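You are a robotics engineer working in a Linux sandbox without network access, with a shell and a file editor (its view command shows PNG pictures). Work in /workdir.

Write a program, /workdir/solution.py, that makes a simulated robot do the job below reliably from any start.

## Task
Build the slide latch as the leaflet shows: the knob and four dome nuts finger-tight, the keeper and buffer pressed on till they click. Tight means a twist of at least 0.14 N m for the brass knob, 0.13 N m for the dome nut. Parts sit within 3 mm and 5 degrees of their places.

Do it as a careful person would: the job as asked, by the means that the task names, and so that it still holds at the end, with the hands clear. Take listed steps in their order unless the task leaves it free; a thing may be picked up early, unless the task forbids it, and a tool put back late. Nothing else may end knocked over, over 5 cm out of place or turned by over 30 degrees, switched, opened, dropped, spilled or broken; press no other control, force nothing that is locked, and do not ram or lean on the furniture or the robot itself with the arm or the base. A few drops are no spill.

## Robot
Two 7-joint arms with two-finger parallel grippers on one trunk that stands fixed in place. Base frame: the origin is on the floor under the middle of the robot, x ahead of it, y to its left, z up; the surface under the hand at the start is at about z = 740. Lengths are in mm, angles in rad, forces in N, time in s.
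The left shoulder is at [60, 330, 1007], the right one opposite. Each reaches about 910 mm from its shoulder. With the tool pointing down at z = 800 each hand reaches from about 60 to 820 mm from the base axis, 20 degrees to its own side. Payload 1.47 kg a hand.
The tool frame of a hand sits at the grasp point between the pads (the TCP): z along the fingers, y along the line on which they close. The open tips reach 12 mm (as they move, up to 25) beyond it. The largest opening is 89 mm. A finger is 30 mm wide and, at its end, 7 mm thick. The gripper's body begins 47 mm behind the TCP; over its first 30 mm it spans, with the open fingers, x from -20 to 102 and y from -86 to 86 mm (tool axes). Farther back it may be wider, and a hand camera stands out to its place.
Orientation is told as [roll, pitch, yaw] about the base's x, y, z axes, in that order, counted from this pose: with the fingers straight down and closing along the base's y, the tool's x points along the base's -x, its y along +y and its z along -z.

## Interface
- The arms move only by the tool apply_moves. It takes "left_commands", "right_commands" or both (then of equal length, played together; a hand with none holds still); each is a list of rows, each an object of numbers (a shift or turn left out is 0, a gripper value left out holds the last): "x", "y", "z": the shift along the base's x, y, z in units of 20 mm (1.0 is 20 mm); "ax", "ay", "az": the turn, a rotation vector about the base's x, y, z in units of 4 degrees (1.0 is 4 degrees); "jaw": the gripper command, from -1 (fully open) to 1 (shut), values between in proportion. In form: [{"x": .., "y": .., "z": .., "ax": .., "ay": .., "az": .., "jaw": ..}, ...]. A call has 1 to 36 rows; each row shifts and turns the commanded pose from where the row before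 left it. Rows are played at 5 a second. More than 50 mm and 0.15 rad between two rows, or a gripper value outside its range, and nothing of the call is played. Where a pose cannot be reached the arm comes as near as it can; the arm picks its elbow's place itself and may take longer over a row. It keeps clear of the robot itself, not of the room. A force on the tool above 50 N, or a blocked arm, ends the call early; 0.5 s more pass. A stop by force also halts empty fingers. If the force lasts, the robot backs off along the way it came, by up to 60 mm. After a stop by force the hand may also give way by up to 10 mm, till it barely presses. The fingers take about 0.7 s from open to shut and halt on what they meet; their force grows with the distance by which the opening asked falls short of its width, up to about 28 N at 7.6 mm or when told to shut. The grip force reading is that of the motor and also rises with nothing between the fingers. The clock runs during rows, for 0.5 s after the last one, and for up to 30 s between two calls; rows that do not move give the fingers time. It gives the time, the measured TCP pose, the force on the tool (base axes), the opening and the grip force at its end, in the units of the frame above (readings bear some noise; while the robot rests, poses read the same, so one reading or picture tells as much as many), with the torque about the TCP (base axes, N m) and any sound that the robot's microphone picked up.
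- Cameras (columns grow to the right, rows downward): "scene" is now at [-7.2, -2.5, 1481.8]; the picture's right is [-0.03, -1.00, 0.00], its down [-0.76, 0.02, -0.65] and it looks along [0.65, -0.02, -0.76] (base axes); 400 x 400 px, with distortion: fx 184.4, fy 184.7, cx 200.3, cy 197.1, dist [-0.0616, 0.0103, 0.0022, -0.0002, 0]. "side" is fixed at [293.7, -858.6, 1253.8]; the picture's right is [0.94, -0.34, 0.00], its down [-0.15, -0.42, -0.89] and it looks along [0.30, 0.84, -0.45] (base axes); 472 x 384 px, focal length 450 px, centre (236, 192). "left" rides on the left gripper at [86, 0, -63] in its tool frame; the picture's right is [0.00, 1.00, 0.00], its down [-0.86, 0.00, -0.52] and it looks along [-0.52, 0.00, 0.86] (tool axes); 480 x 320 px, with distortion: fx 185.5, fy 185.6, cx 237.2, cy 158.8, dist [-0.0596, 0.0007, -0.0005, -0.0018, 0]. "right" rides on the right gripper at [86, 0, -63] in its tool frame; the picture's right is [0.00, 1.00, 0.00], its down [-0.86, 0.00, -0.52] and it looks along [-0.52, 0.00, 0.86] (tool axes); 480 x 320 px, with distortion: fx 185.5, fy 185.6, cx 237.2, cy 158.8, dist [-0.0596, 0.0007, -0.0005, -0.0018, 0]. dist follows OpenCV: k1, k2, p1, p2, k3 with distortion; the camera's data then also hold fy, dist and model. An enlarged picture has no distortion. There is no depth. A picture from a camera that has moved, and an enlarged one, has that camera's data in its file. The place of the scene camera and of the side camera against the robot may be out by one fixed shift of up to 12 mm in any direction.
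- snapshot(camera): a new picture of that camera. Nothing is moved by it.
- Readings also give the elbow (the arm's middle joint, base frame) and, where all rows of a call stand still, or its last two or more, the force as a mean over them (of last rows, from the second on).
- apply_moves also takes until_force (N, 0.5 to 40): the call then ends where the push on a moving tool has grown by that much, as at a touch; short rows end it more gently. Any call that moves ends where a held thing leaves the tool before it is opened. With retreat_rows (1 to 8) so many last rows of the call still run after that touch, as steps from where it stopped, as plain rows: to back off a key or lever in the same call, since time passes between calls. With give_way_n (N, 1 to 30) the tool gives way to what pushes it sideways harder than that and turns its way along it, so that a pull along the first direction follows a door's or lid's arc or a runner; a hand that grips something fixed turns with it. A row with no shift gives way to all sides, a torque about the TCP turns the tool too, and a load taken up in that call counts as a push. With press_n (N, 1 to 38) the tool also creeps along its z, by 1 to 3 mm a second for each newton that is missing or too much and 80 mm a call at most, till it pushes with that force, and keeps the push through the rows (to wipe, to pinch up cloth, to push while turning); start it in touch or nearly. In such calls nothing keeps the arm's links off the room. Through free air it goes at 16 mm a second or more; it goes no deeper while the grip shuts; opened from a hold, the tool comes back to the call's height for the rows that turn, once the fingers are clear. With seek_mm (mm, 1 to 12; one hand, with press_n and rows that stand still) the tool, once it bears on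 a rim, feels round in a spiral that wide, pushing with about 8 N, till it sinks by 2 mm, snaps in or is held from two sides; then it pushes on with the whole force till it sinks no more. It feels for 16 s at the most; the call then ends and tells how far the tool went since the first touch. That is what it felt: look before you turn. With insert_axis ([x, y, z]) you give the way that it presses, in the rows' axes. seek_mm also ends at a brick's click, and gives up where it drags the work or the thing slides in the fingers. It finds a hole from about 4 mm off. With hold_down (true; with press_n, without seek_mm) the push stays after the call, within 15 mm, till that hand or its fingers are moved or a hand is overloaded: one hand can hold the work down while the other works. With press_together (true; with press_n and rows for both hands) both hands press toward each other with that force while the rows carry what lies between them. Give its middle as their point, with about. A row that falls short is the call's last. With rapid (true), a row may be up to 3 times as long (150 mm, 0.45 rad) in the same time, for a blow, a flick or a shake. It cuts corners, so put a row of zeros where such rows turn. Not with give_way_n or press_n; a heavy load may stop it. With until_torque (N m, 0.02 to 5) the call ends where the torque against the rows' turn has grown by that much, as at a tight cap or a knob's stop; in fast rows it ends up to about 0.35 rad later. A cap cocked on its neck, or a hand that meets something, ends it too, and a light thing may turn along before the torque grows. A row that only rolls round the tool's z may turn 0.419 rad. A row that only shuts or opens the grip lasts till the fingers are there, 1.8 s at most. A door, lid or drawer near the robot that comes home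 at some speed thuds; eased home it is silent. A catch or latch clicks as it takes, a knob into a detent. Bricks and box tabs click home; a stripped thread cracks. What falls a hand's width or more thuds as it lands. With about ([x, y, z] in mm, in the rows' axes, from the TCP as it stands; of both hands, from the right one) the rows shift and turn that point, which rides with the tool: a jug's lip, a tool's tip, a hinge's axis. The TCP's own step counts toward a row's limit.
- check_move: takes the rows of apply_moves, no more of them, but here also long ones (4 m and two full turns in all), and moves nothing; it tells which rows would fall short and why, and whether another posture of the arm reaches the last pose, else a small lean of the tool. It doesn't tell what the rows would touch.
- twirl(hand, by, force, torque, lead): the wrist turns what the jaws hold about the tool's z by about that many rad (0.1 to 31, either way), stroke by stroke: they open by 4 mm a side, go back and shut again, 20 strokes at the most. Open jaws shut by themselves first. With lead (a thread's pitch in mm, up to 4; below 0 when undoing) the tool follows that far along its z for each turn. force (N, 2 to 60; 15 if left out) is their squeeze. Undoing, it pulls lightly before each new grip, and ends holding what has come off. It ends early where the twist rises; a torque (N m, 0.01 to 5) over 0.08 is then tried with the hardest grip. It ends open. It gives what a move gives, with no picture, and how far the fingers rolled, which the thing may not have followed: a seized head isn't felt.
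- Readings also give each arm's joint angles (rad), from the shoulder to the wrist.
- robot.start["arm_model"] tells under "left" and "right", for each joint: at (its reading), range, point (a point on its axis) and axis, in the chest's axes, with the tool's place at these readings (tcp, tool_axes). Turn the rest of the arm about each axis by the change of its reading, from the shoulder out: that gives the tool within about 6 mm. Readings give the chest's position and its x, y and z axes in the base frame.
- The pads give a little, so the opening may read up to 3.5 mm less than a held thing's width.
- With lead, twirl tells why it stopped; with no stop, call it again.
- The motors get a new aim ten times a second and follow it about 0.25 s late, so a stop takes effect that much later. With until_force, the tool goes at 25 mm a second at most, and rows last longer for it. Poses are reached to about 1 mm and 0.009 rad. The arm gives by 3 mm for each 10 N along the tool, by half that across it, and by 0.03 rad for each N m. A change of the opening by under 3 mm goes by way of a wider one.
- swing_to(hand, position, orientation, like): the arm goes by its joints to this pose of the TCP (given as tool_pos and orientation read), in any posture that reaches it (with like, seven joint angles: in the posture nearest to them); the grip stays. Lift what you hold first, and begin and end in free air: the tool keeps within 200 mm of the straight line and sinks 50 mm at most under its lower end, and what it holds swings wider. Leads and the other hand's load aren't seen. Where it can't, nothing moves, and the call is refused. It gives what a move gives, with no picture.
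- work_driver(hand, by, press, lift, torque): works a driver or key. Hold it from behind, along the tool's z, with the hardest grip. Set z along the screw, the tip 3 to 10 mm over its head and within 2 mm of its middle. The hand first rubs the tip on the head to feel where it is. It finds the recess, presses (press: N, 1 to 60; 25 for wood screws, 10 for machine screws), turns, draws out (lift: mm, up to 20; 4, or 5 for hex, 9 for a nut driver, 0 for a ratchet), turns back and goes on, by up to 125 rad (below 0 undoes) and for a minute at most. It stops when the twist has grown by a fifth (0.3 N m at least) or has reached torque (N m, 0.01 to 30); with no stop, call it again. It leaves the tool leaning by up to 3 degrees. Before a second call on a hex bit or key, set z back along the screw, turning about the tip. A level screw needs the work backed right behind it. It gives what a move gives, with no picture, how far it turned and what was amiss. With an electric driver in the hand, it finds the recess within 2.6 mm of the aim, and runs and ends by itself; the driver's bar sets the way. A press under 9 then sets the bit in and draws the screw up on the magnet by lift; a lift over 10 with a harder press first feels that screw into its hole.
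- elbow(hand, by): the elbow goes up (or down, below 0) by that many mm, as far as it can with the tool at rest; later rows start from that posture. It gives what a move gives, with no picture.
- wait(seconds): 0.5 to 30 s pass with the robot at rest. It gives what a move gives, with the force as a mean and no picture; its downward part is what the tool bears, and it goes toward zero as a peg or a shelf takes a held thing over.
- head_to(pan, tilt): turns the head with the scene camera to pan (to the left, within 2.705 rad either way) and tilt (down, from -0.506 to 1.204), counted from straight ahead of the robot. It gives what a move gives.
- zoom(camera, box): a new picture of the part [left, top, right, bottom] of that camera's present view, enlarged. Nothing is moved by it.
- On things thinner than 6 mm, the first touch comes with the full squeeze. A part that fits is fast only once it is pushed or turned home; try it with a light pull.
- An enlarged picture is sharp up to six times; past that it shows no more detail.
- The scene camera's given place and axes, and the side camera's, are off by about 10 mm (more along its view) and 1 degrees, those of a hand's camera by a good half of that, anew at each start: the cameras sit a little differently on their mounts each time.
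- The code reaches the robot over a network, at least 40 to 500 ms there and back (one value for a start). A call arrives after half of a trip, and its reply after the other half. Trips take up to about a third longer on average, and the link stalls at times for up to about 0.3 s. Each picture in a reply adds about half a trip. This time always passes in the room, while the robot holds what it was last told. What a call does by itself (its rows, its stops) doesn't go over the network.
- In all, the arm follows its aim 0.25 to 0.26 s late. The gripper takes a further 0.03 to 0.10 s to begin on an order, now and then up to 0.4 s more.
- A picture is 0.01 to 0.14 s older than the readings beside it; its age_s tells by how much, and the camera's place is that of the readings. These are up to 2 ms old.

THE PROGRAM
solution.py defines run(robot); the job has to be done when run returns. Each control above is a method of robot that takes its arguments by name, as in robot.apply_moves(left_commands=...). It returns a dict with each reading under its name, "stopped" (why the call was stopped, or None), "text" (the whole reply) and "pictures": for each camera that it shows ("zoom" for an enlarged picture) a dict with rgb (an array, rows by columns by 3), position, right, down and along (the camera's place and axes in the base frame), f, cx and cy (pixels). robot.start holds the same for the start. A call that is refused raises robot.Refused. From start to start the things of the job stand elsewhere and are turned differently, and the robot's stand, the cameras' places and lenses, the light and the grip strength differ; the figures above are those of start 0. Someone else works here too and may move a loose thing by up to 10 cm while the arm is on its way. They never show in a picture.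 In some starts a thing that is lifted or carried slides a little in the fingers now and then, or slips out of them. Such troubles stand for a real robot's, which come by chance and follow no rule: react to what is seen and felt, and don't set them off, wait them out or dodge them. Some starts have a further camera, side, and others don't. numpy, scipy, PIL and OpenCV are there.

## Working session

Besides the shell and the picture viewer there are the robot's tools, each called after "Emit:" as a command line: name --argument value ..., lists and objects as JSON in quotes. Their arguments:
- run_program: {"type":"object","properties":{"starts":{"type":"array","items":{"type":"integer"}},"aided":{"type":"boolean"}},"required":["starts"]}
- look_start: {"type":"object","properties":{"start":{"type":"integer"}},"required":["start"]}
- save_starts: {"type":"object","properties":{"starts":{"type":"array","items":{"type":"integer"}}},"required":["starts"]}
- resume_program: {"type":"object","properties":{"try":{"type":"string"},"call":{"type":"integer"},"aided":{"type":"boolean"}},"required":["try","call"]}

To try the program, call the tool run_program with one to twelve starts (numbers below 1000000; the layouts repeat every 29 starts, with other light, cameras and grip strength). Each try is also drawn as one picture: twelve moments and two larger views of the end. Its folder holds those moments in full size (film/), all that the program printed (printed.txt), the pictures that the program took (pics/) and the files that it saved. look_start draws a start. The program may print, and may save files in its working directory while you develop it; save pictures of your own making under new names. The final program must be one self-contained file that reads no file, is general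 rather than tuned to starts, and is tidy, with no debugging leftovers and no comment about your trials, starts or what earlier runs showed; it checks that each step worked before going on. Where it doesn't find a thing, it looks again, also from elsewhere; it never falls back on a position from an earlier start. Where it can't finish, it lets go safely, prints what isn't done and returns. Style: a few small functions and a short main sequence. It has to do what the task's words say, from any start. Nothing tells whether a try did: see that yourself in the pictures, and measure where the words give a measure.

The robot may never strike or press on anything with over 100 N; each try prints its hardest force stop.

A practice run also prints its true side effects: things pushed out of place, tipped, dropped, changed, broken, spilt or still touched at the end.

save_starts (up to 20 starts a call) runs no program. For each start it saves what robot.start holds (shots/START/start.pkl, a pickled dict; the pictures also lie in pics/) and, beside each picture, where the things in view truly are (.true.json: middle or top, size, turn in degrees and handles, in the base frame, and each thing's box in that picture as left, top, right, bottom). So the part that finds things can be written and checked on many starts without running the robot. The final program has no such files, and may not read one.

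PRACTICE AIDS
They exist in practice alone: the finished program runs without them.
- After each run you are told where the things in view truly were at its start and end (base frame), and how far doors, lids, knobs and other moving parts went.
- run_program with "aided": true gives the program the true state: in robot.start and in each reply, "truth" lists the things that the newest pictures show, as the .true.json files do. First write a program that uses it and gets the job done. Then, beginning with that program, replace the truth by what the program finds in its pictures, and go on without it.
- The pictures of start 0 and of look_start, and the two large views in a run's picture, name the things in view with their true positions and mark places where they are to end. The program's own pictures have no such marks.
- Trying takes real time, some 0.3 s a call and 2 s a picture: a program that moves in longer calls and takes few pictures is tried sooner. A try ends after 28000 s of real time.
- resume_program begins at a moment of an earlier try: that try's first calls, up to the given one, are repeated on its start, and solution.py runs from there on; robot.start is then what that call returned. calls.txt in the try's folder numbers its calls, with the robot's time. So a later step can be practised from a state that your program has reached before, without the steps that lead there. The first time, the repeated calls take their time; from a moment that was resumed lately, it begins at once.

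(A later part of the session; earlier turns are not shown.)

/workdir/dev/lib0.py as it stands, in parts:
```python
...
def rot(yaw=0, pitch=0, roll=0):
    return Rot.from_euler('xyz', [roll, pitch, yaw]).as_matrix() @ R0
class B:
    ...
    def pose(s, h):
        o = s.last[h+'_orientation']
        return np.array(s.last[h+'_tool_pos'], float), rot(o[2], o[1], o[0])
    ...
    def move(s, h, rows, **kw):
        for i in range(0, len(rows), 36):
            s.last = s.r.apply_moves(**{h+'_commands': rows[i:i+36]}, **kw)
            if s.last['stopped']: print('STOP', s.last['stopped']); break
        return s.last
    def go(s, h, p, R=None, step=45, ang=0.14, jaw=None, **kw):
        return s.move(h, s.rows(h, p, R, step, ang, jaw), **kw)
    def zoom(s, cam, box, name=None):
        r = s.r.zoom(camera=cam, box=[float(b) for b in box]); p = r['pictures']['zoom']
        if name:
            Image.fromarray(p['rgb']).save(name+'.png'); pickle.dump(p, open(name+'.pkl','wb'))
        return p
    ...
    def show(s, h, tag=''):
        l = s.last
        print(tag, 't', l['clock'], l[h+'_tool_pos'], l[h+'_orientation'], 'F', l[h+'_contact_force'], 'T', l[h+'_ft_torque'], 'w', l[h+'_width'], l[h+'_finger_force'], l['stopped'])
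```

```bash
cd /workdir; head -c 3500 runs/003_start0/printed.txt; cat > dev/mont.py <<'EOF'
import sys
from PIL import Image, ImageDraw
def mont(files, out, cols=4, flip=True, scale=1.0):
    ims=[Image.open(f).convert('RGB') for f in files]
    if flip: ims=[i.rotate(180) for i in ims]
    if scale!=1: ims=[i.resize((int(i.width*scale),int(i.height*scale)),Image.LANCZOS) for i in ims]
    w=max(i.width for i in ims); h=max(i.height for i in ims)
    W=Image.new('RGB',(w*cols,h*((len(ims)+cols-1)//cols)))
    for k,(f,im) in enumerate(zip(files,ims)):
        ImageDraw.Draw(im).text((3,3),f.split('/')[-1][:-4],fill=(255,255,0))
        W.paste(im,((k%cols)*w,(k//cols)*h))
    W.save(out)
if __name__=='__main__':
    mont(sys.argv[5:], sys.argv[1], int(sys.argv[2]), int(sys.argv[3]), float(sys.argv[4]))
EOF
cd runs/003_start0; python3 ../../dev/mont.py /tmp/m.png 4 1 1 leaf{11,10,9,8,7,6,5,4,3,2,1,0}.png; ls p_*png
```

```text
clock: 1.6
left_tool_pos: [369.7, 129.5, 1072.7]
left_orientation: [0.0, 0.0, 0.0]
left_contact_force: [0.5, -0.6, 1.3]
left_ft_torque: [-0.02, 0.02, -0.01]
left_width: 88.9
left_finger_force: 0.1
left_joint angles: [1.066, -0.41, -0.394, 2.105, -0.155, 1.421, -2.416]
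left_elbow: [43.0, 402.4, 1292.3]
right_tool_pos: [620.3, -129.3, 1000.2]
right_orientation: [-0.007, -0.449, -0.002]
right_contact_force: [0.1, 0.2, 0.1]
right_ft_torque: [-0.03, 0.01, -0.03]
right_width: 88.7
right_finger_force: 0.1
right_joint angles: [1.398, 0.25, -1.079, 1.948, 0.084, 0.654, -2.813]
right_elbow: [122.7, -245.0, 1285.5]
right joints allow a turn about the tool's z of: [6.283, -0.349]
chest position: [-0.0, -0.2, 1007.0]
chest axes: [[1.0, 0.0, -0.0001], [0.0, 1.0, 0.0], [0.0001, 0.0, 1.0]]
head pan, tilt: [-0.026, 0.867]
dict_keys(['stopped', 'text', 'clock', 'left_tool_pos', 'left_orientation', 'left_contact_force', 'left_ft_torque', 'left_width', 'left_finger_force', 'left_joint angles', 'left_elbow', 'right_tool_pos', 'right_orientation', 'right_contact_force', 'right_ft_torque', 'right_width', 'right_finger_force', 'right_joint angles', 'right_elbow', "right joints allow a turn about the tool's z of", 'chest position', 'chest axes', 'head pan, tilt', 'truth', 'pictures']) dict_keys([]) 1.4281761646270752
2.5361335277557373
11.276233196258545
 t 6.9 [674.3, -112.8, 955.2] [0.007, 0.171, -0.003] F [0.2, -0.8, 0.5] T [0.05, 0.03, -0.03] w 88.7 0.0 None
nylon liner t 8.9 [535.3, -69.2, 890.6] [-0.004, 0.541, 0.0] F [0.2, 0.0, -0.4] T [-0.01, 0.0, 0.0] w 88.7 0.1 None
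nylon liner t 10.6 [456.6, -68.2, 891.2] [0.002, 0.005, 0.007] F [0.4, 0.3, -0.3] T [-0.05, 0.04, 0.03] w 88.7 0.0 None
slide bar t 12.6 [552.5, 41.4, 890.2] [-0.002, 0.447, -0.005] F [-0.1, 0.2, 0.8] T [0.01, 0.02, 0.0] w 88.7 0.0 None
slide bar t 14.8 [492.6, 63.4, 889.0] [0.004, 0.0, 0.0] F [-0.1, 0.5, -0.6] T [0.04, 0.04, 0.02] w 88.7 0.1 None
brass knob t 17.2 [612.5, -147.3, 902.3] [-0.005, 0.515, 0.0] F [0.3, -0.4, -0.5] T [-0.01, -0.01, -0.02] w 88.7 0.1 None
brass knob t 19.1 [538.6, -160.9, 901.3] [0.0, 0.005, 0.005] F [-0.2, -0.1, -0.5] T [0.03, -0.05, -0.04] w 88.7 0.0 None
dome nut t 21.3 [683.3, -307.1, 895.4] [0.002, 0.33, 0.005] F [-0.2, 0.3, 0.0] T [0.02, 0.01, 0.02] w 88.7 0.0 None
dome nut t 23.2 [700.9, -403.1, 893.0] [0.002, -0.002, -0.005] F [0.1, 0.2, 1.0] T [-0.02, -0.03, 0.02] w 88.7 0.0 None
dome nut t 25.3 [572.0, -271.9, 889.3] [-0.002, 0.547, -0.005] F [0.6, -0.7, 0.0] T [-0.01, 0.01, 0.0] w 88.7 0.1 None
dome nut t 27.1 [493.3, -271.7, 891.1] [-0.002, -0.002, 0.005] F [0.5, -1.1, -0.4] T [-0.03, 0.01, 0.0] w 88.7 0.1 None
dome nut t 28.8 [496.1, -372.9, 891.9] [-0.002, 0.543, -0.002] F [0.1, -0.1, 0.0] T [-0.05, -0.01, 0.02] w 88.7 0.0 None
dome nut t 30.6 [414.1, -373.7, 889.4] [0.0, 0.002, 0.002] F [-0.5, 0.2, -0.5] T [-0.01, -0.01, -0.02] w 88.7 0.0 None
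dome nut t 34.1 [662.2, -164.3, 890.1] [-0.002, 0.342, 0.002] F [0.8, -0.5, 0.7] T [0.03, 0.0, 0.0] w 88.7 0.0 None
dome nut t 36.5 [682.6, -123.0, 890.3] [0.009, 0.223, 0.002] F [-0.3, -0.3, 0.0] T [0.01, 0.0, 0.0] w 88.7 0.0 None
brass keeper t 38.0 [680.7, -136.7, 890.5] [0.004, 0.244, -0.007] F [-0.2, -0.5, -0.2] T [0.02, 0.02, 0.03] w 88.7 0.0 None
brass keeper t 40.3 [596.3, -305.1, 893.1] [0.0, 0.002, 0.0] F [0.6, 0.3, -0.5] T [0.04, 0.02, 0.03] w 88.7 0.1 None
rubber buffer t 42.2 [539.6, -148.8, 891.7] [-0.003, 0.54, 0.004] F [0.4, -0.4, 0.5] T [-0.04, -0.02, 0.02] w 88.7 0.1 None
rubber buffer t 4p_bolt_guide_467_0.png
p_bolt_guide_467_1.png
p_bolt_guide_716_0.png
p_bolt_guide_716_1.png
p_brass_keeper_634_0.png
p_brass_keeper_634_1.png
p_brass_knob_578_0.png
p_brass_knob_578_1.png
p_dome_nut_454_0.png
p_dome_nut_454_1.png
p_dome_nut_532_0.png
p_dome_nut_532_1.png
p_dome_nut_737_0.png
p_dome_nut_737_1.png
p_dome_nut_767_0.png
p_dome_nut_767_1.png
p_nylon_liner_495_0.png
p_nylon_liner_495_1.png
p_nylon_liner_610_0.png
p_nylon_liner_610_1.png
p_rubber_buffer_500_0.png
p_rubber_buffer_500_1.png
p_slide_bar_531_0.png
p_slide_bar_531_1.png
```

View /tmp/m.png

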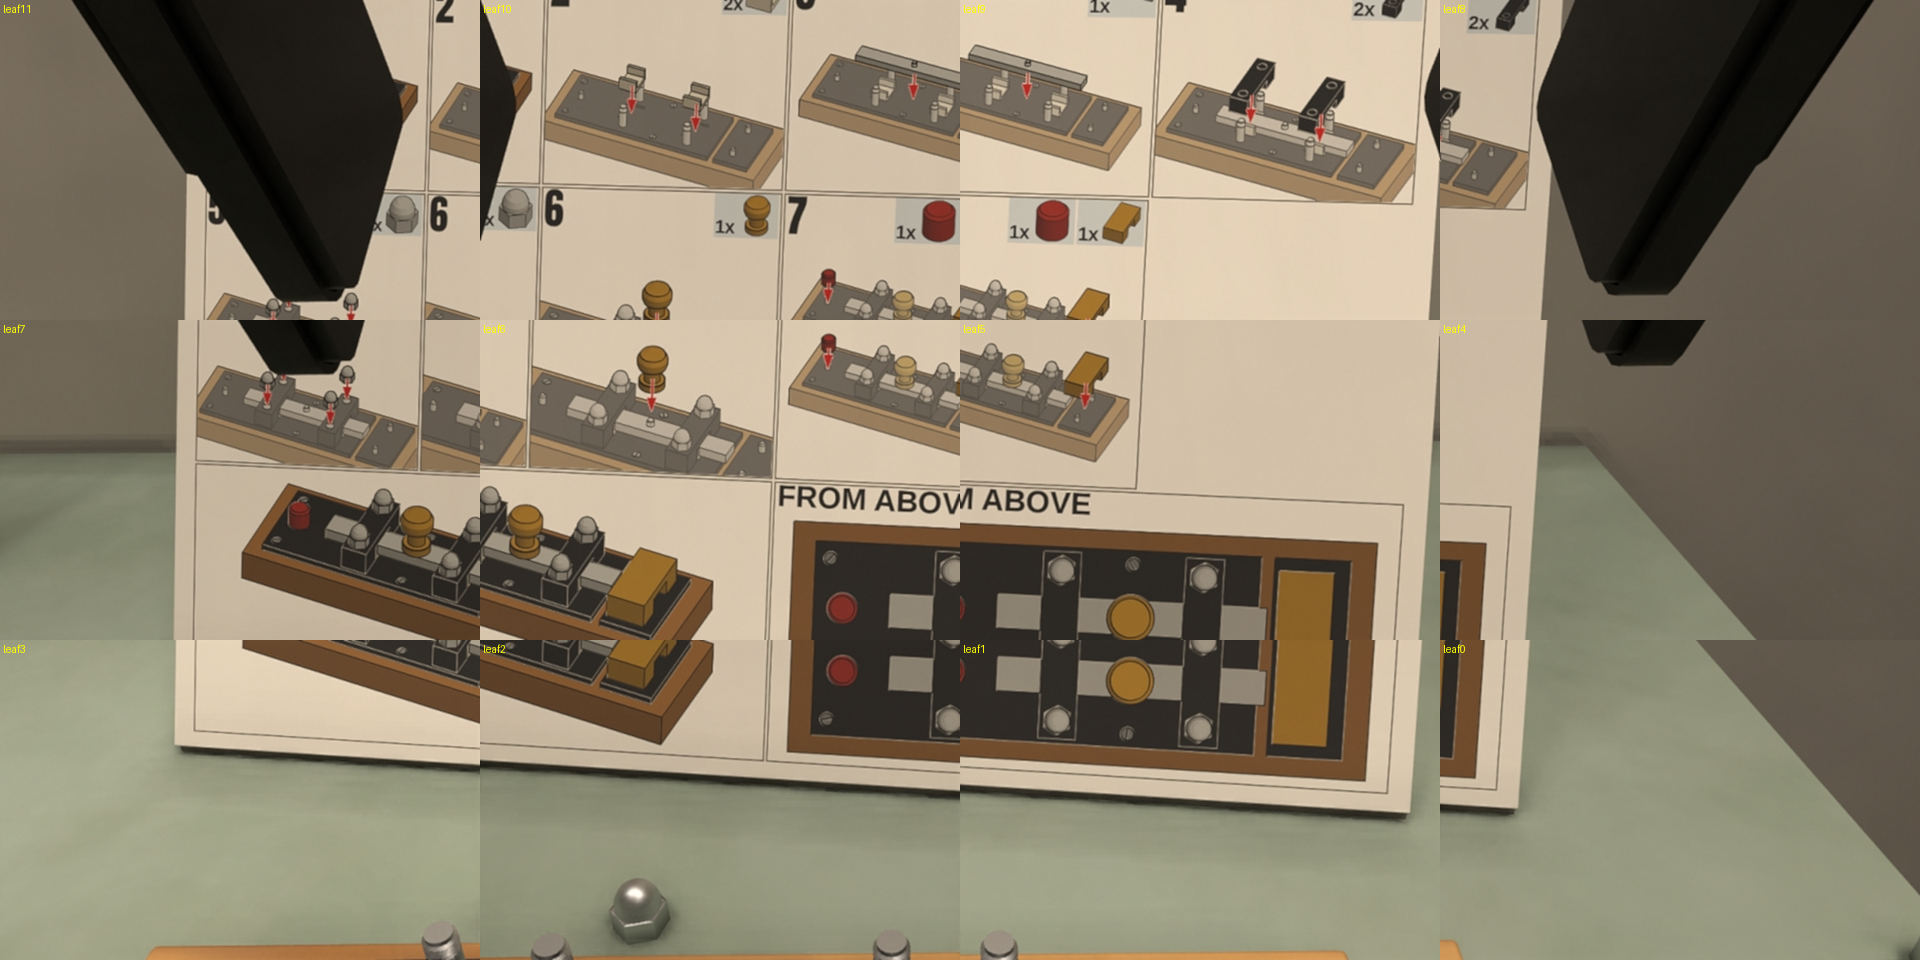

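```bash
cd /workdir/runs/003_start0; python3 ../../dev/mont.py /tmp/m.png 4 1 1 b.png b_z.png p_bolt_guide_467_?.png p_brass_keeper_634_1.png p_brass_knob_578_1.png p_dome_nut_454_?.png p_nylon_liner_495_?.png p_rubber_buffer_500_?.png p_slide_bar_531_?.png p_nylon_liner_610_1.png p_bolt_guide_716_1.png
```

```text
(no output)
```

View /tmp/m.png

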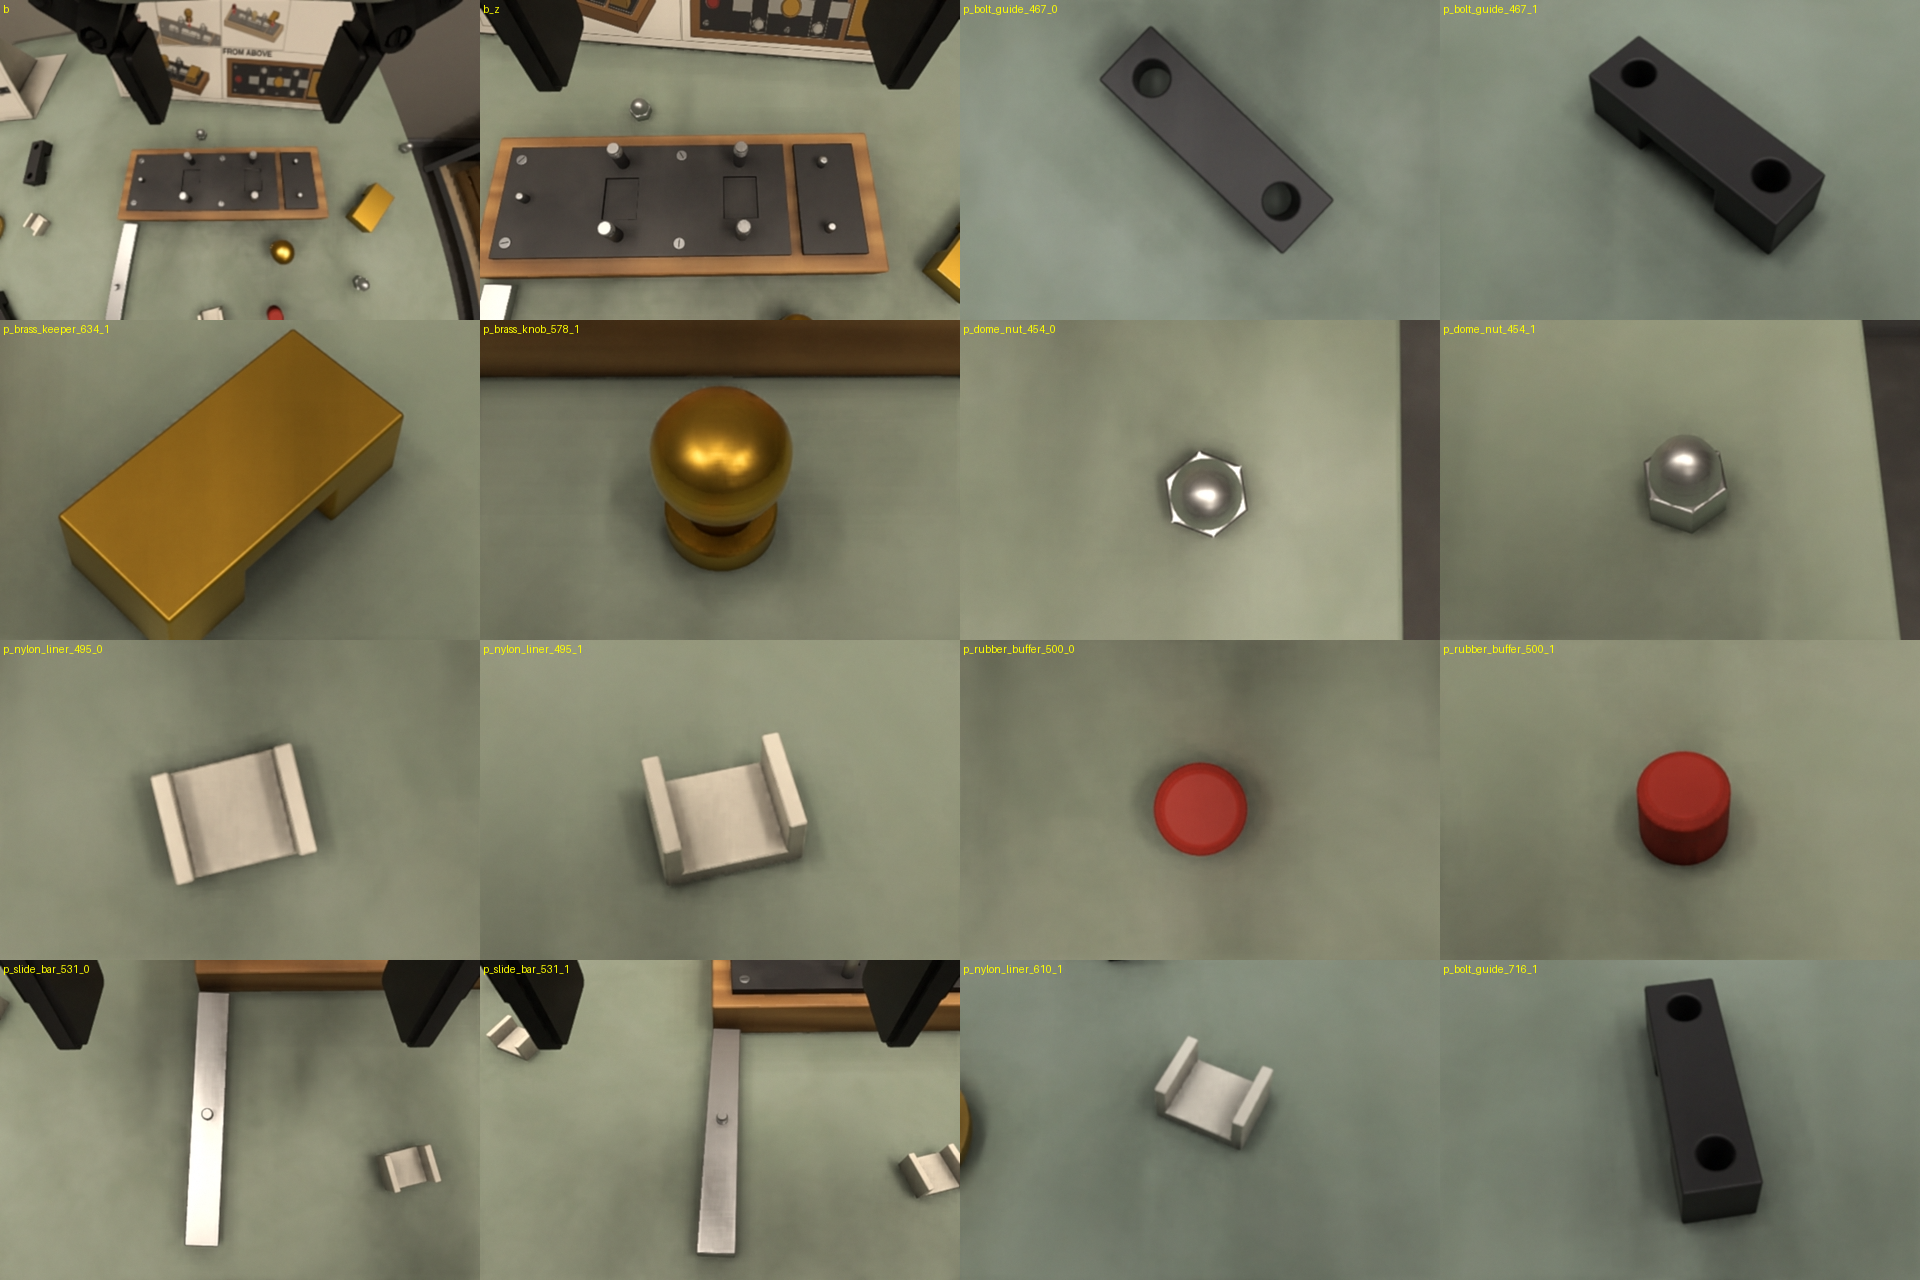

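```bash
cd /workdir; cat >> dev/lib0.py <<'EOF'
    def campose(s, h):
        p, R = s.pose(h)
        C = R @ np.array([[0,1,0],[-0.8557,0,-0.5175],[-0.5175,0,0.8557]]).T
        return p + R @ np.array([86.5,0,-63.]), C
    def zoom_on(s, h, pts, name=None, margin=4):
        c, C = s.campose(h); k = s.r.start['pictures'][h]
        q = (np.atleast_2d(pts)-c) @ C; x = q[:,:2]/q[:,2:]
        r2 = (x**2).sum(1, keepdims=True)
        uv = x*(1+k['dist'][0]*r2+k['dist'][1]*r2**2)*k['f'] + [k['cx'],k['cy']]
        lo, hi = uv.min(0)-margin, uv.max(0)+margin
        m = (lo+hi)/2; w = max(hi[0]-lo[0], (hi[1]-lo[1])*1.5, 80)/2
        box = [max(0,m[0]-w), max(0,m[1]-w/1.5), min(480,m[0]+w), min(320,m[1]+w/1.5)]
        r = s.r.zoom(camera=h, box=[float(b) for b in box]); p = r['pictures']['zoom']
        p['tool'] = s.pose(h); p['hand']=h; p['q']=s.last[h+'_joint angles']; p['width']=s.last[h+'_width']
        if name:
            Image.fromarray(p['rgb']).save(name+'.png'); pickle.dump(p, open(name+'.pkl','wb'))
        return p
    def turn_to(s, h, p, yaw0, yaw1, pitch=0):
        n = int(np.ceil(abs(yaw1-yaw0)/1.5))+0
        for i in range(1, n+1):
            s.go(h, p, rot(yaw0+(yaw1-yaw0)*i/n, pitch))
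def cube(c, half):
    return np.array(c, float) + np.array([[a,b,d] for a in (-1,1) for b in (-1,1) for d in (-1,1)])*half
EOF
cat > dev/e2.py <<'EOF'
def run(robot):
    b = B(robot); h='right'
    b.go('left',[370,300,1070],rot())
    C = np.array([672,-100,780.])
    y0=0
    for i,(yaw,p,pitch) in enumerate([(0,[620,-100,880],0),(0,[660,-110,930],0.3),(-1.57,[660,-140,880],0),(-1.57,[660,-100,930],0.4),(-3.14,[650,-100,870],0),(-4.2,[650,-70,880],0),(-4.71,[660,-80,900],0.3)]):
        b.turn_to(h,p,y0,yaw,pitch); b.go(h,p,rot(yaw,pitch)); y0=yaw
        b.move(h,[{},{}]); b.show(h)
        b.zoom_on(h,cube(C,[55,150,15]),f'v{i}_all')
        for j,dy in enumerate((95,0,-95)):
            b.zoom_on(h,cube(C+[0,dy,0],[45,55,12]),f'v{i}_{j}')
    b.turn_to(h,[520,-100,900],y0,0)
    b.go(h,[520,-100,900],rot()); b.move(h,[{},{}])
    # left hand looks at the right fingers
    b.go('left',[520,200,960],rot(0)); 
    for jaw in (-1,-0.5,0,0.25,0.4,0.5,0.6,0.75,1):
        b.move(h,[{'jaw':jaw}]); b.move(h,[{},{}]); b.show(h,f'jaw {jaw}')
        p,R=b.pose(h)
        w=b.last[h+'_width']
        b.zoom_on(h,cube(p+[0,0,-8],[12,w/2+10,15]),f'f_{jaw}')
        b.zoom_on('left',cube(p+[0,0,10],[15,50,35]),f'fl_{jaw}')
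    # step response
    for d in (0.5,0.5,0.2,0.2,-0.2,-0.5,1,-1,2,-2):
        b.move(h,[{'x':d/20}]); b.show(h,f'step {d}')
    b.move(h,[{}]); b.show(h)
    b.move(h,[{}]); b.show(h)
EOF
cat dev/lib0.py dev/e2.py > solution.py
```

```text
(no output)
```

Emit:
run_program --starts '[0]'

```text
start 0: the program ran to its end; ended at 84 s after 104 calls; force stops 0; side effects: none; picture: runs/004_start0/film.png
truly, at the start (base frame, mm): nylon liner middle [495.0, -68.0, 748.0], turned -167.0 degrees; bolt guide middle [716.0, 259.0, 751.0], turned -80.0 degrees; nylon liner middle [610.0, 223.0, 748.0], turned -26.0 degrees; bolt guide middle [467.0, 253.0, 751.0], turned -43.0 degrees; slide bar middle [531.0, 64.0, 748.0], turned -3.0 degrees; brass knob middle [578.0, -161.0, 760.0], turned 136.0 degrees; dome nut middle [737.0, -402.0, 749.0], turned -113.0 degrees; dome nut middle [532.0, -271.0, 749.0], turned 36.0 degrees; dome nut middle [454.0, -375.0, 749.0], turned -82.0 degrees; dome nut middle [767.0, -38.0, 749.0], turned -167.0 degrees; brass keeper middle [634.0, -304.0, 751.0], turned -136.0 degrees; rubber buffer middle [500.0, -149.0, 749.0], turned 167.0 degrees; cracked wheel middle [595.0, 330.0, 751.0], turned -90.0 degrees
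truly, at the end (base frame, mm): nylon liner middle [495.0, -68.0, 748.0], turned -167.0 degrees; bolt guide middle [716.0, 259.0, 751.0], turned -80.0 degrees; nylon liner middle [610.0, 223.0, 748.0], turned -26.0 degrees; bolt guide middle [467.0, 253.0, 751.0], turned -43.0 degrees; slide bar middle [531.0, 64.0, 748.0], turned -3.0 degrees; brass knob middle [578.0, -161.0, 760.0], turned 136.0 degrees; dome nut middle [737.0, -402.0, 749.0], turned -113.0 degrees; dome nut middle [532.0, -271.0, 749.0], turned 36.0 degrees; dome nut middle [454.0, -375.0, 749.0], turned -82.0 degrees; dome nut middle [767.0, -38.0, 749.0], turned -167.0 degrees; brass keeper middle [634.0, -304.0, 751.0], turned -136.0 degrees; rubber buffer middle [500.0, -149.0, 749.0], turned 167.0 degrees; cracked wheel middle [595.0, 330.0, 751.0], turned -90.0 degrees; axle nut middle [670.0, 441.0, 826.0], turned -90.0 degrees; cheek plate middle [670.0, 473.0, 818.0], turned -90.0 degrees; combination spanner middle [510.0, 495.0, 757.0], turned -90.0 degrees
.8, -79.4, 900.1] [0.005, 0.3, 1.574] F [0.3, -0.1, 0.3] T [-0.03, -0.01, -0.02] w 88.7 0.0 None
jaw -1 t 53.0 [520.2, -99.6, 900.7] [-0.002, -0.003, -0.003] F [-0.6, -0.4, -0.1] T [-0.02, 0.01, -0.01] w 88.7 0.0 None
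jaw -0.5 t 55.6 [520.2, -99.5, 900.8] [0.0, 0.002, 0.002] F [0.2, -0.5, 0.6] T [0.01, 0.01, -0.01] w 66.5 0.0 None
jaw 0 t 58.1 [520.2, -99.6, 900.8] [0.0, 0.002, 0.002] F [1.2, 0.2, -0.4] T [-0.01, 0.04, -0.03] w 44.7 0.1 None
jaw 0.25 t 60.6 [520.2, -99.5, 900.8] [0.0, 0.002, 0.002] F [0.1, 1.3, -0.1] T [0.03, 0.02, 0.02] w 32.9 0.0 None
jaw 0.4 t 63.2 [520.2, -99.6, 900.8] [0.0, 0.002, 0.002] F [0.4, 0.8, 0.2] T [-0.01, -0.03, 0.0] w 26.6 0.1 None
jaw 0.5 t 65.7 [520.2, -99.5, 900.8] [0.0, 0.002, 0.002] F [-0.5, 0.6, 0.5] T [0.01, -0.03, 0.03] w 22.1 0.0 None
jaw 0.6 t 68.3 [520.2, -99.5, 900.8] [0.0, 0.002, 0.002] F [-1.0, -0.9, -0.1] T [0.03, 0.01, -0.03] w 18.0 0.2 None
jaw 0.75 t 70.8 [520.2, -99.5, 900.8] [0.0, 0.002, 0.002] F [0.0, 0.8, -0.4] T [0.02, 0.04, -0.02] w 10.8 0.1 None
jaw 1 t 73.4 [520.2, -99.6, 900.8] [0.0, 0.002, 0.002] F [0.8, -0.1, 0.2] T [0.01, 0.0, 0.0] w 0.0 22.7 None
step 0.5 t 74.7 [520.2, -99.5, 900.8] [0.0, 0.002, 0.002] F [-0.7, 0.2, 0.4] T [0.0, 0.02, -0.03] w 0.0 22.3 None
step 0.5 t 75.5 [521.5, -99.5, 900.7] [0.0, 0.002, 0.002] F [-0.1, -0.2, -0.6] T [-0.01, -0.06, -0.02] w 0.0 22.7 None
step 0.2 t 76.3 [521.4, -99.6, 900.6] [0.0, 0.002, 0.002] F [0.3, 0.0, -0.6] T [0.0, -0.01, 0.04] w 0.0 22.3 None
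step 0.2 t 77.2 [522.3, -99.6, 900.8] [0.0, 0.002, 0.002] F [-0.2, 0.3, -0.8] T [0.01, 0.04, 0.01] w 0.0 22.0 None
step -0.2 t 78.0 [522.3, -99.6, 900.8] [0.0, 0.002, 0.002] F [-0.8, -0.1, -0.5] T [0.04, 0.0, 0.01] w 0.0 22.8 None
step -0.5 t 78.8 [521.5, -100.0, 900.2] [0.0, 0.002, 0.002] F [0.2, 0.3, 0.2] T [-0.01, -0.04, 0.01] w 0.0 22.2 None
step 1 t 79.6 [522.4, -99.9, 899.6] [0.0, 0.004, 0.002] F [1.0, -1.1, -0.6] T [-0.02, -0.03, 0.04] w 0.0 22.8 None
step -1 t 80.4 [521.4, -100.1, 901.0] [0.0, 0.002, 0.002] F [0.3, -0.2, 0.4] T [0.03, -0.03, 0.02] w 0.0 23.0 None
step 2 t 81.2 [522.8, -100.1, 899.5] [-0.002, 0.004, 0.002] F [1.2, -0.3, -0.9] T [-0.02, 0.03, 0.0] w 0.0 22.5 None
step -2 t 82.0 [520.9, -100.0, 900.8] [0.0, 0.002, 0.002] F [0.2, -0.2, 0.0] T [0.02, -0.01, 0.02] w 0.0 22.6 None
 t 82.9 [521.0, -99.9, 900.7] [0.0, 0.002, 0.002] F [0.5, 0.2, 0.7] T [-0.03, 0.01, 0.04] w 0.0 22.5 None
 t 83.7 [520.9, -100.0, 900.7] [0.0, 0.002, 0.002] F [-0.2, -0.8, 0.8] T [-0.01, -0.02, 0.03] w 0.0 22.5 None
```

```bash
cd /workdir/runs/004_start0; head -7 printed.txt; python3 ../../dev/mont.py /tmp/m.png 4 0 1 v1_{all,0,1,2}.png v3_{all,0,1,2}.png f_{0,0.5,1}.png fl_0.5.png
```

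```text
 t 5.7 [620.8, -97.5, 879.4] [0.0, 0.0, 0.0] F [0.7, 0.0, 0.3] T [0.0, 0.0, -0.01] w 88.7 0.0 None
 t 9.8 [654.2, -110.6, 925.3] [0.0, 0.269, 0.001] F [-0.9, 0.0, -0.3] T [0.01, 0.0, -0.02] w 88.7 0.1 None
 t 16.6 [659.6, -140.4, 879.9] [0.004, 0.002, -1.569] F [-0.5, -0.7, 1.1] T [-0.02, -0.02, -0.01] w 88.7 0.1 None
 t 20.0 [661.3, -100.5, 930.6] [-0.002, 0.398, -1.573] F [0.0, 0.5, -0.1] T [0.04, 0.0, -0.02] w 88.7 0.0 None
 t 26.8 [649.4, -99.9, 869.8] [-0.002, -0.002, -3.142] F [0.1, 0.5, -0.2] T [-0.01, 0.02, 0.0] w 88.7 0.1 None
 t 31.9 [649.5, -70.6, 880.8] [0.0, 0.002, 2.082] F [-0.4, 0.3, 0.7] T [-0.02, 0.04, -0.01] w 88.7 0.1 None
 t 36.3 [659.8, -79.4, 900.1] [0.005, 0.3, 1.574] F [0.3, -0.1, 0.3] T [-0.03, -0.01, -0.02] w 88.7 0.0 None
```

View /tmp/m.png

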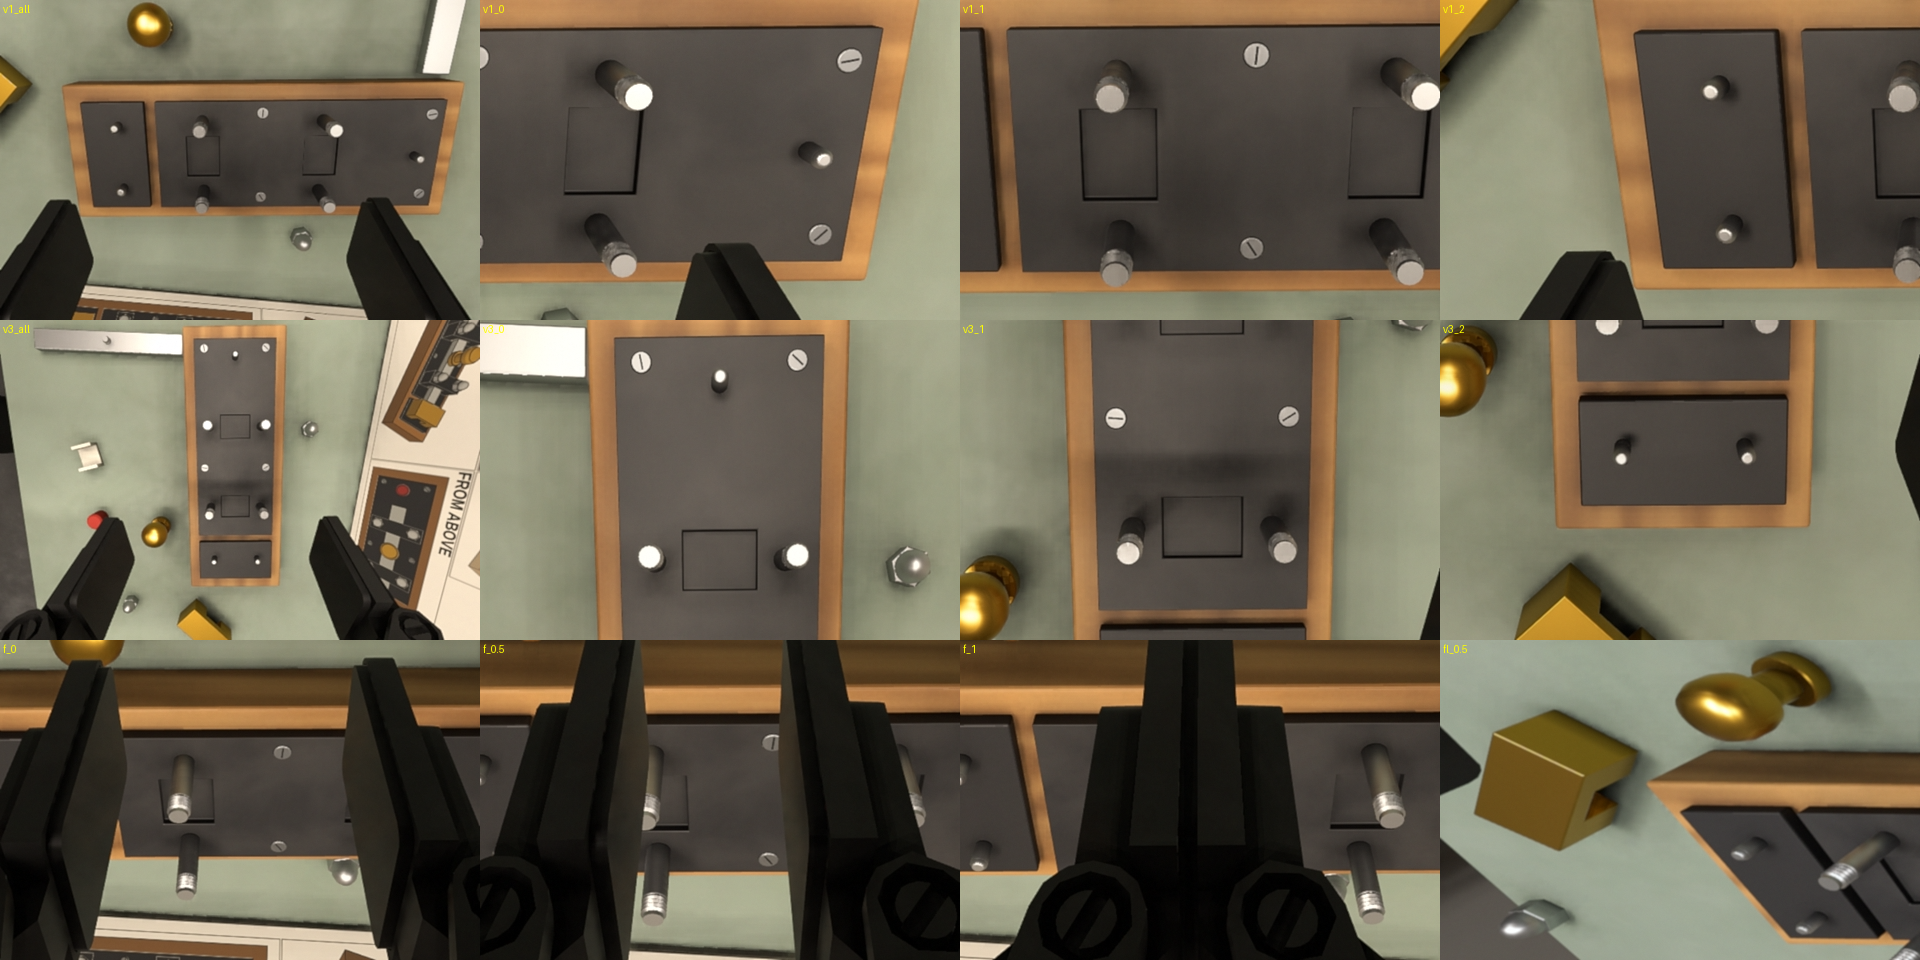

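```bash
cd /workdir; cat > /tmp/tri.py <<'EOF'
import pickle, numpy as np
np.set_printoptions(precision=1, suppress=True)
def P(n): return pickle.load(open(f'/workdir/runs/004_start0/{n}.pkl','rb'))
def ray(n,u,v):
    p=P(n); d=p['along']+p['right']*(u-p['cx'])/p['f']+p['down']*(v-p['cy'])/p['f']
    return p['position'], d/np.linalg.norm(d)
def tri(*obs):
    A=np.zeros((3,3)); b=np.zeros(3)
    for o in obs:
        c,d=ray(*o); M=np.eye(3)-np.outer(d,d); A+=M; b+=M@c
    return np.linalg.solve(A,b)
def onz(o,z):
    c,d=ray(*o); return c+d*(z-c[2])/d[2]
if __name__=='__main__':
  for n in ['v1_0','v3_0']:
    p=P(n); print({k:v for k,v in p.items() if k!='rgb'})
  for z in (770,):
    for name,obs in dict(wood=[('v1_all',63,86),('v1_all',464,82),('v1_all',440,212),('v1_all',78,215),('v3_all',184,6),('v3_all',286,5),('v3_all',279,265),('v3_all',192,265)]).items():
        for o in obs: print(name,o,onz(o,z-4))
    for name,obs in dict(plate=[('v1_0',402,28),('v1_0',360,261),('v1_1',47,29),('v1_1',62,271),('v3_0',135,19),('v3_0',344,16),('v3_1',138,290),('v3_1',348,289)],
        kplate=[('v1_2',194,33),('v1_2',339,31),('v1_2',353,267),('v1_2',222,267),('v3_2',139,80),('v3_2',347,79),('v3_2',346,184),('v3_2',141,185)],
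        pocket=[('v1_1',120,109),('v1_1',197,109),('v1_1',197,200),('v1_1',123,200),('v3_1',202,177),('v3_1',282,176),('v3_1',282,237),('v3_1',203,238),('v3_0',202,210),('v3_0',277,270)],
        screw=[('v1_0',369,61),('v1_0',340,235),('v1_1',296,55),('v1_1',292,248),('v3_0',161,42),('v3_0',317,40),('v3_1',156,98),('v3_1',329,97)]).items():
        for o in obs: print(name,o,onz(o,z))
  print('screw',tri(('v1_0',369,61),('v3_0',161,42)),tri(('v1_1',292,248),('v3_1',329,97)))
  print('stud',tri(('v1_0',159,96),('v3_0',170,238)),tri(('v1_0',143,265),('v3_0',318,235)),tri(('v1_1',151,97),('v3_1',168,232)),tri(('v1_1',155,273),('v3_1',325,231)))
  print('pins',tri(('v1_0',344,159),('v3_0',240,56)),tri(('v1_2',270,92),('v3_2',181,139)),tri(('v1_2',284,236),('v3_2',308,138)))
EOF
python3 /tmp/tri.py
```

```text
{'position': array([ 586.9, -110.3, 1008.6]), 'right': array([ 0.,  1., -0.]), 'down': array([ 1. , -0. ,  0.3]), 'along': array([ 0.3, -0. , -1. ]), 'f': 711.8, 'cx': -93.0, 'cy': 101.7, 'age_s': 0.047, 'tool': (array([ 654.2, -110.6,  925.3]), array([[-1. , -0. , -0.3],
       [-0. ,  1. , -0. ],
       [ 0.3, -0. , -1. ]])), 'hand': 'right', 'q': [0.487, 1.079, -0.606, 0.55, 0.576, 1.861, -2.948], 'width': 88.7}
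{'position': array([ 660.9,  -45.3, 1021.5]), 'right': array([ 1., -0., -0.]), 'down': array([-0. , -1. ,  0.1]), 'along': array([-0. , -0.1, -1. ]), 'f': 563.8, 'cx': 209.8, 'cy': 353.7, 'age_s': 0.041, 'tool': (array([ 661.3, -100.5,  930.6]), array([[ 0. ,  1. , -0. ],
       [ 0.9, -0. ,  0.4],
       [ 0.4, -0. , -0.9]])), 'hand': 'right', 'q': [0.812, 0.716, -0.841, 1.405, 0.949, 1.312, -1.756], 'width': 88.7}
wood ('v1_all', 63, 86) [ 618.5 -230.   766. ]
wood ('v1_all', 464, 82) [615.8  69.3 766. ]
wood ('v1_all', 440, 212) [723.8  71.  766. ]
wood ('v1_all', 78, 215) [ 726.5 -231.9  766. ]
wood ('v3_all', 184, 6) [619.3  72.3 766. ]
wood ('v3_all', 286, 5) [727.   72.9 766. ]
wood ('v3_all', 279, 265) [ 729.8 -227.3  766. ]
wood ('v3_all', 192, 265) [ 620.8 -227.1  766. ]
plate ('v1_0', 402, 28) [628.3  56.4 770. ]
plate ('v1_0', 360, 261) [715.6  57.2 770. ]
plate ('v1_1', 47, 29) [ 629.6 -161.2  770. ]
plate ('v1_1', 62, 271) [ 716.7 -160.9  770. ]
plate ('v3_0', 135, 19) [629.8  57.7 770. ]
plate ('v3_0', 344, 16) [716.4  58.6 770. ]
plate ('v3_1', 138, 290) [ 630.7 -159.6  770. ]
plate ('v3_1', 348, 289) [ 718.7 -159.3  770. ]
kplate ('v1_2', 194, 33) [ 630.5 -216.8  770. ]
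kplate ('v1_2', 339, 31) [ 629.9 -168.7  770. ]
kplate ('v1_2', 353, 267) [ 716.5 -169.4  770. ]
kplate ('v1_2', 222, 267) [ 716.5 -216.9  770. ]
kplate ('v3_2', 139, 80) [ 631.5 -167.7  770. ]
kplate ('v3_2', 347, 79) [ 717.7 -167.5  770. ]
kplate ('v3_2', 346, 184) [ 718.6 -214.8  770. ]
kplate ('v3_2', 141, 185) [ 631.5 -215.1  770. ]
pocket ('v1_1', 120, 109) [ 656.7 -138.4  770. ]
pocket ('v1_1', 197, 109) [ 656.7 -112.7  770. ]
pocket ('v1_1', 197, 200) [ 689.4 -112.8  770. ]
pocket ('v1_1', 123, 200) [ 689.4 -138.4  770. ]
pocket ('v3_1', 202, 177) [ 657.8 -110.9  770. ]
pocket ('v3_1', 282, 176) [ 690.4 -110.6  770. ]
pocket ('v3_1', 282, 237) [ 690.8 -136.5  770. ]
pocket ('v3_1', 203, 238) [ 658.1 -136.9  770. ]
pocket ('v3_0', 202, 210) [657.2 -19.5 770. ]
pocket ('v3_0', 277, 270) [690.2 -45.3 770. ]
screw ('v1_0', 369, 61) [639.7  47.3 770. ]
screw ('v1_0', 340, 235) [705.  48. 770.]
screw ('v1_1', 296, 55) [638.3 -80.3 770. ]
screw ('v1_1', 292, 248) [707.7 -79.4 770. ]
screw ('v3_0', 161, 42) [640.5  48.8 770. ]
screw ('v3_0', 317, 40) [705.4  49.4 770. ]
screw ('v3_1', 156, 98) [639.5 -78.4 770. ]
screw ('v3_1', 329, 97) [708.7 -78.2 770. ]
screw [640.3  50.  766.3] [709.6 -78.8 766. ]
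stud [645.  -32.8 795.9] [703.4 -32.  794.8] [ 645.5 -125.9  794.6] [ 704.2 -125.9  793.8]
pins [673.2  41.2 775.4] [ 649.1 -191.4  775.1] [ 701.5 -191.4  774.7]
```

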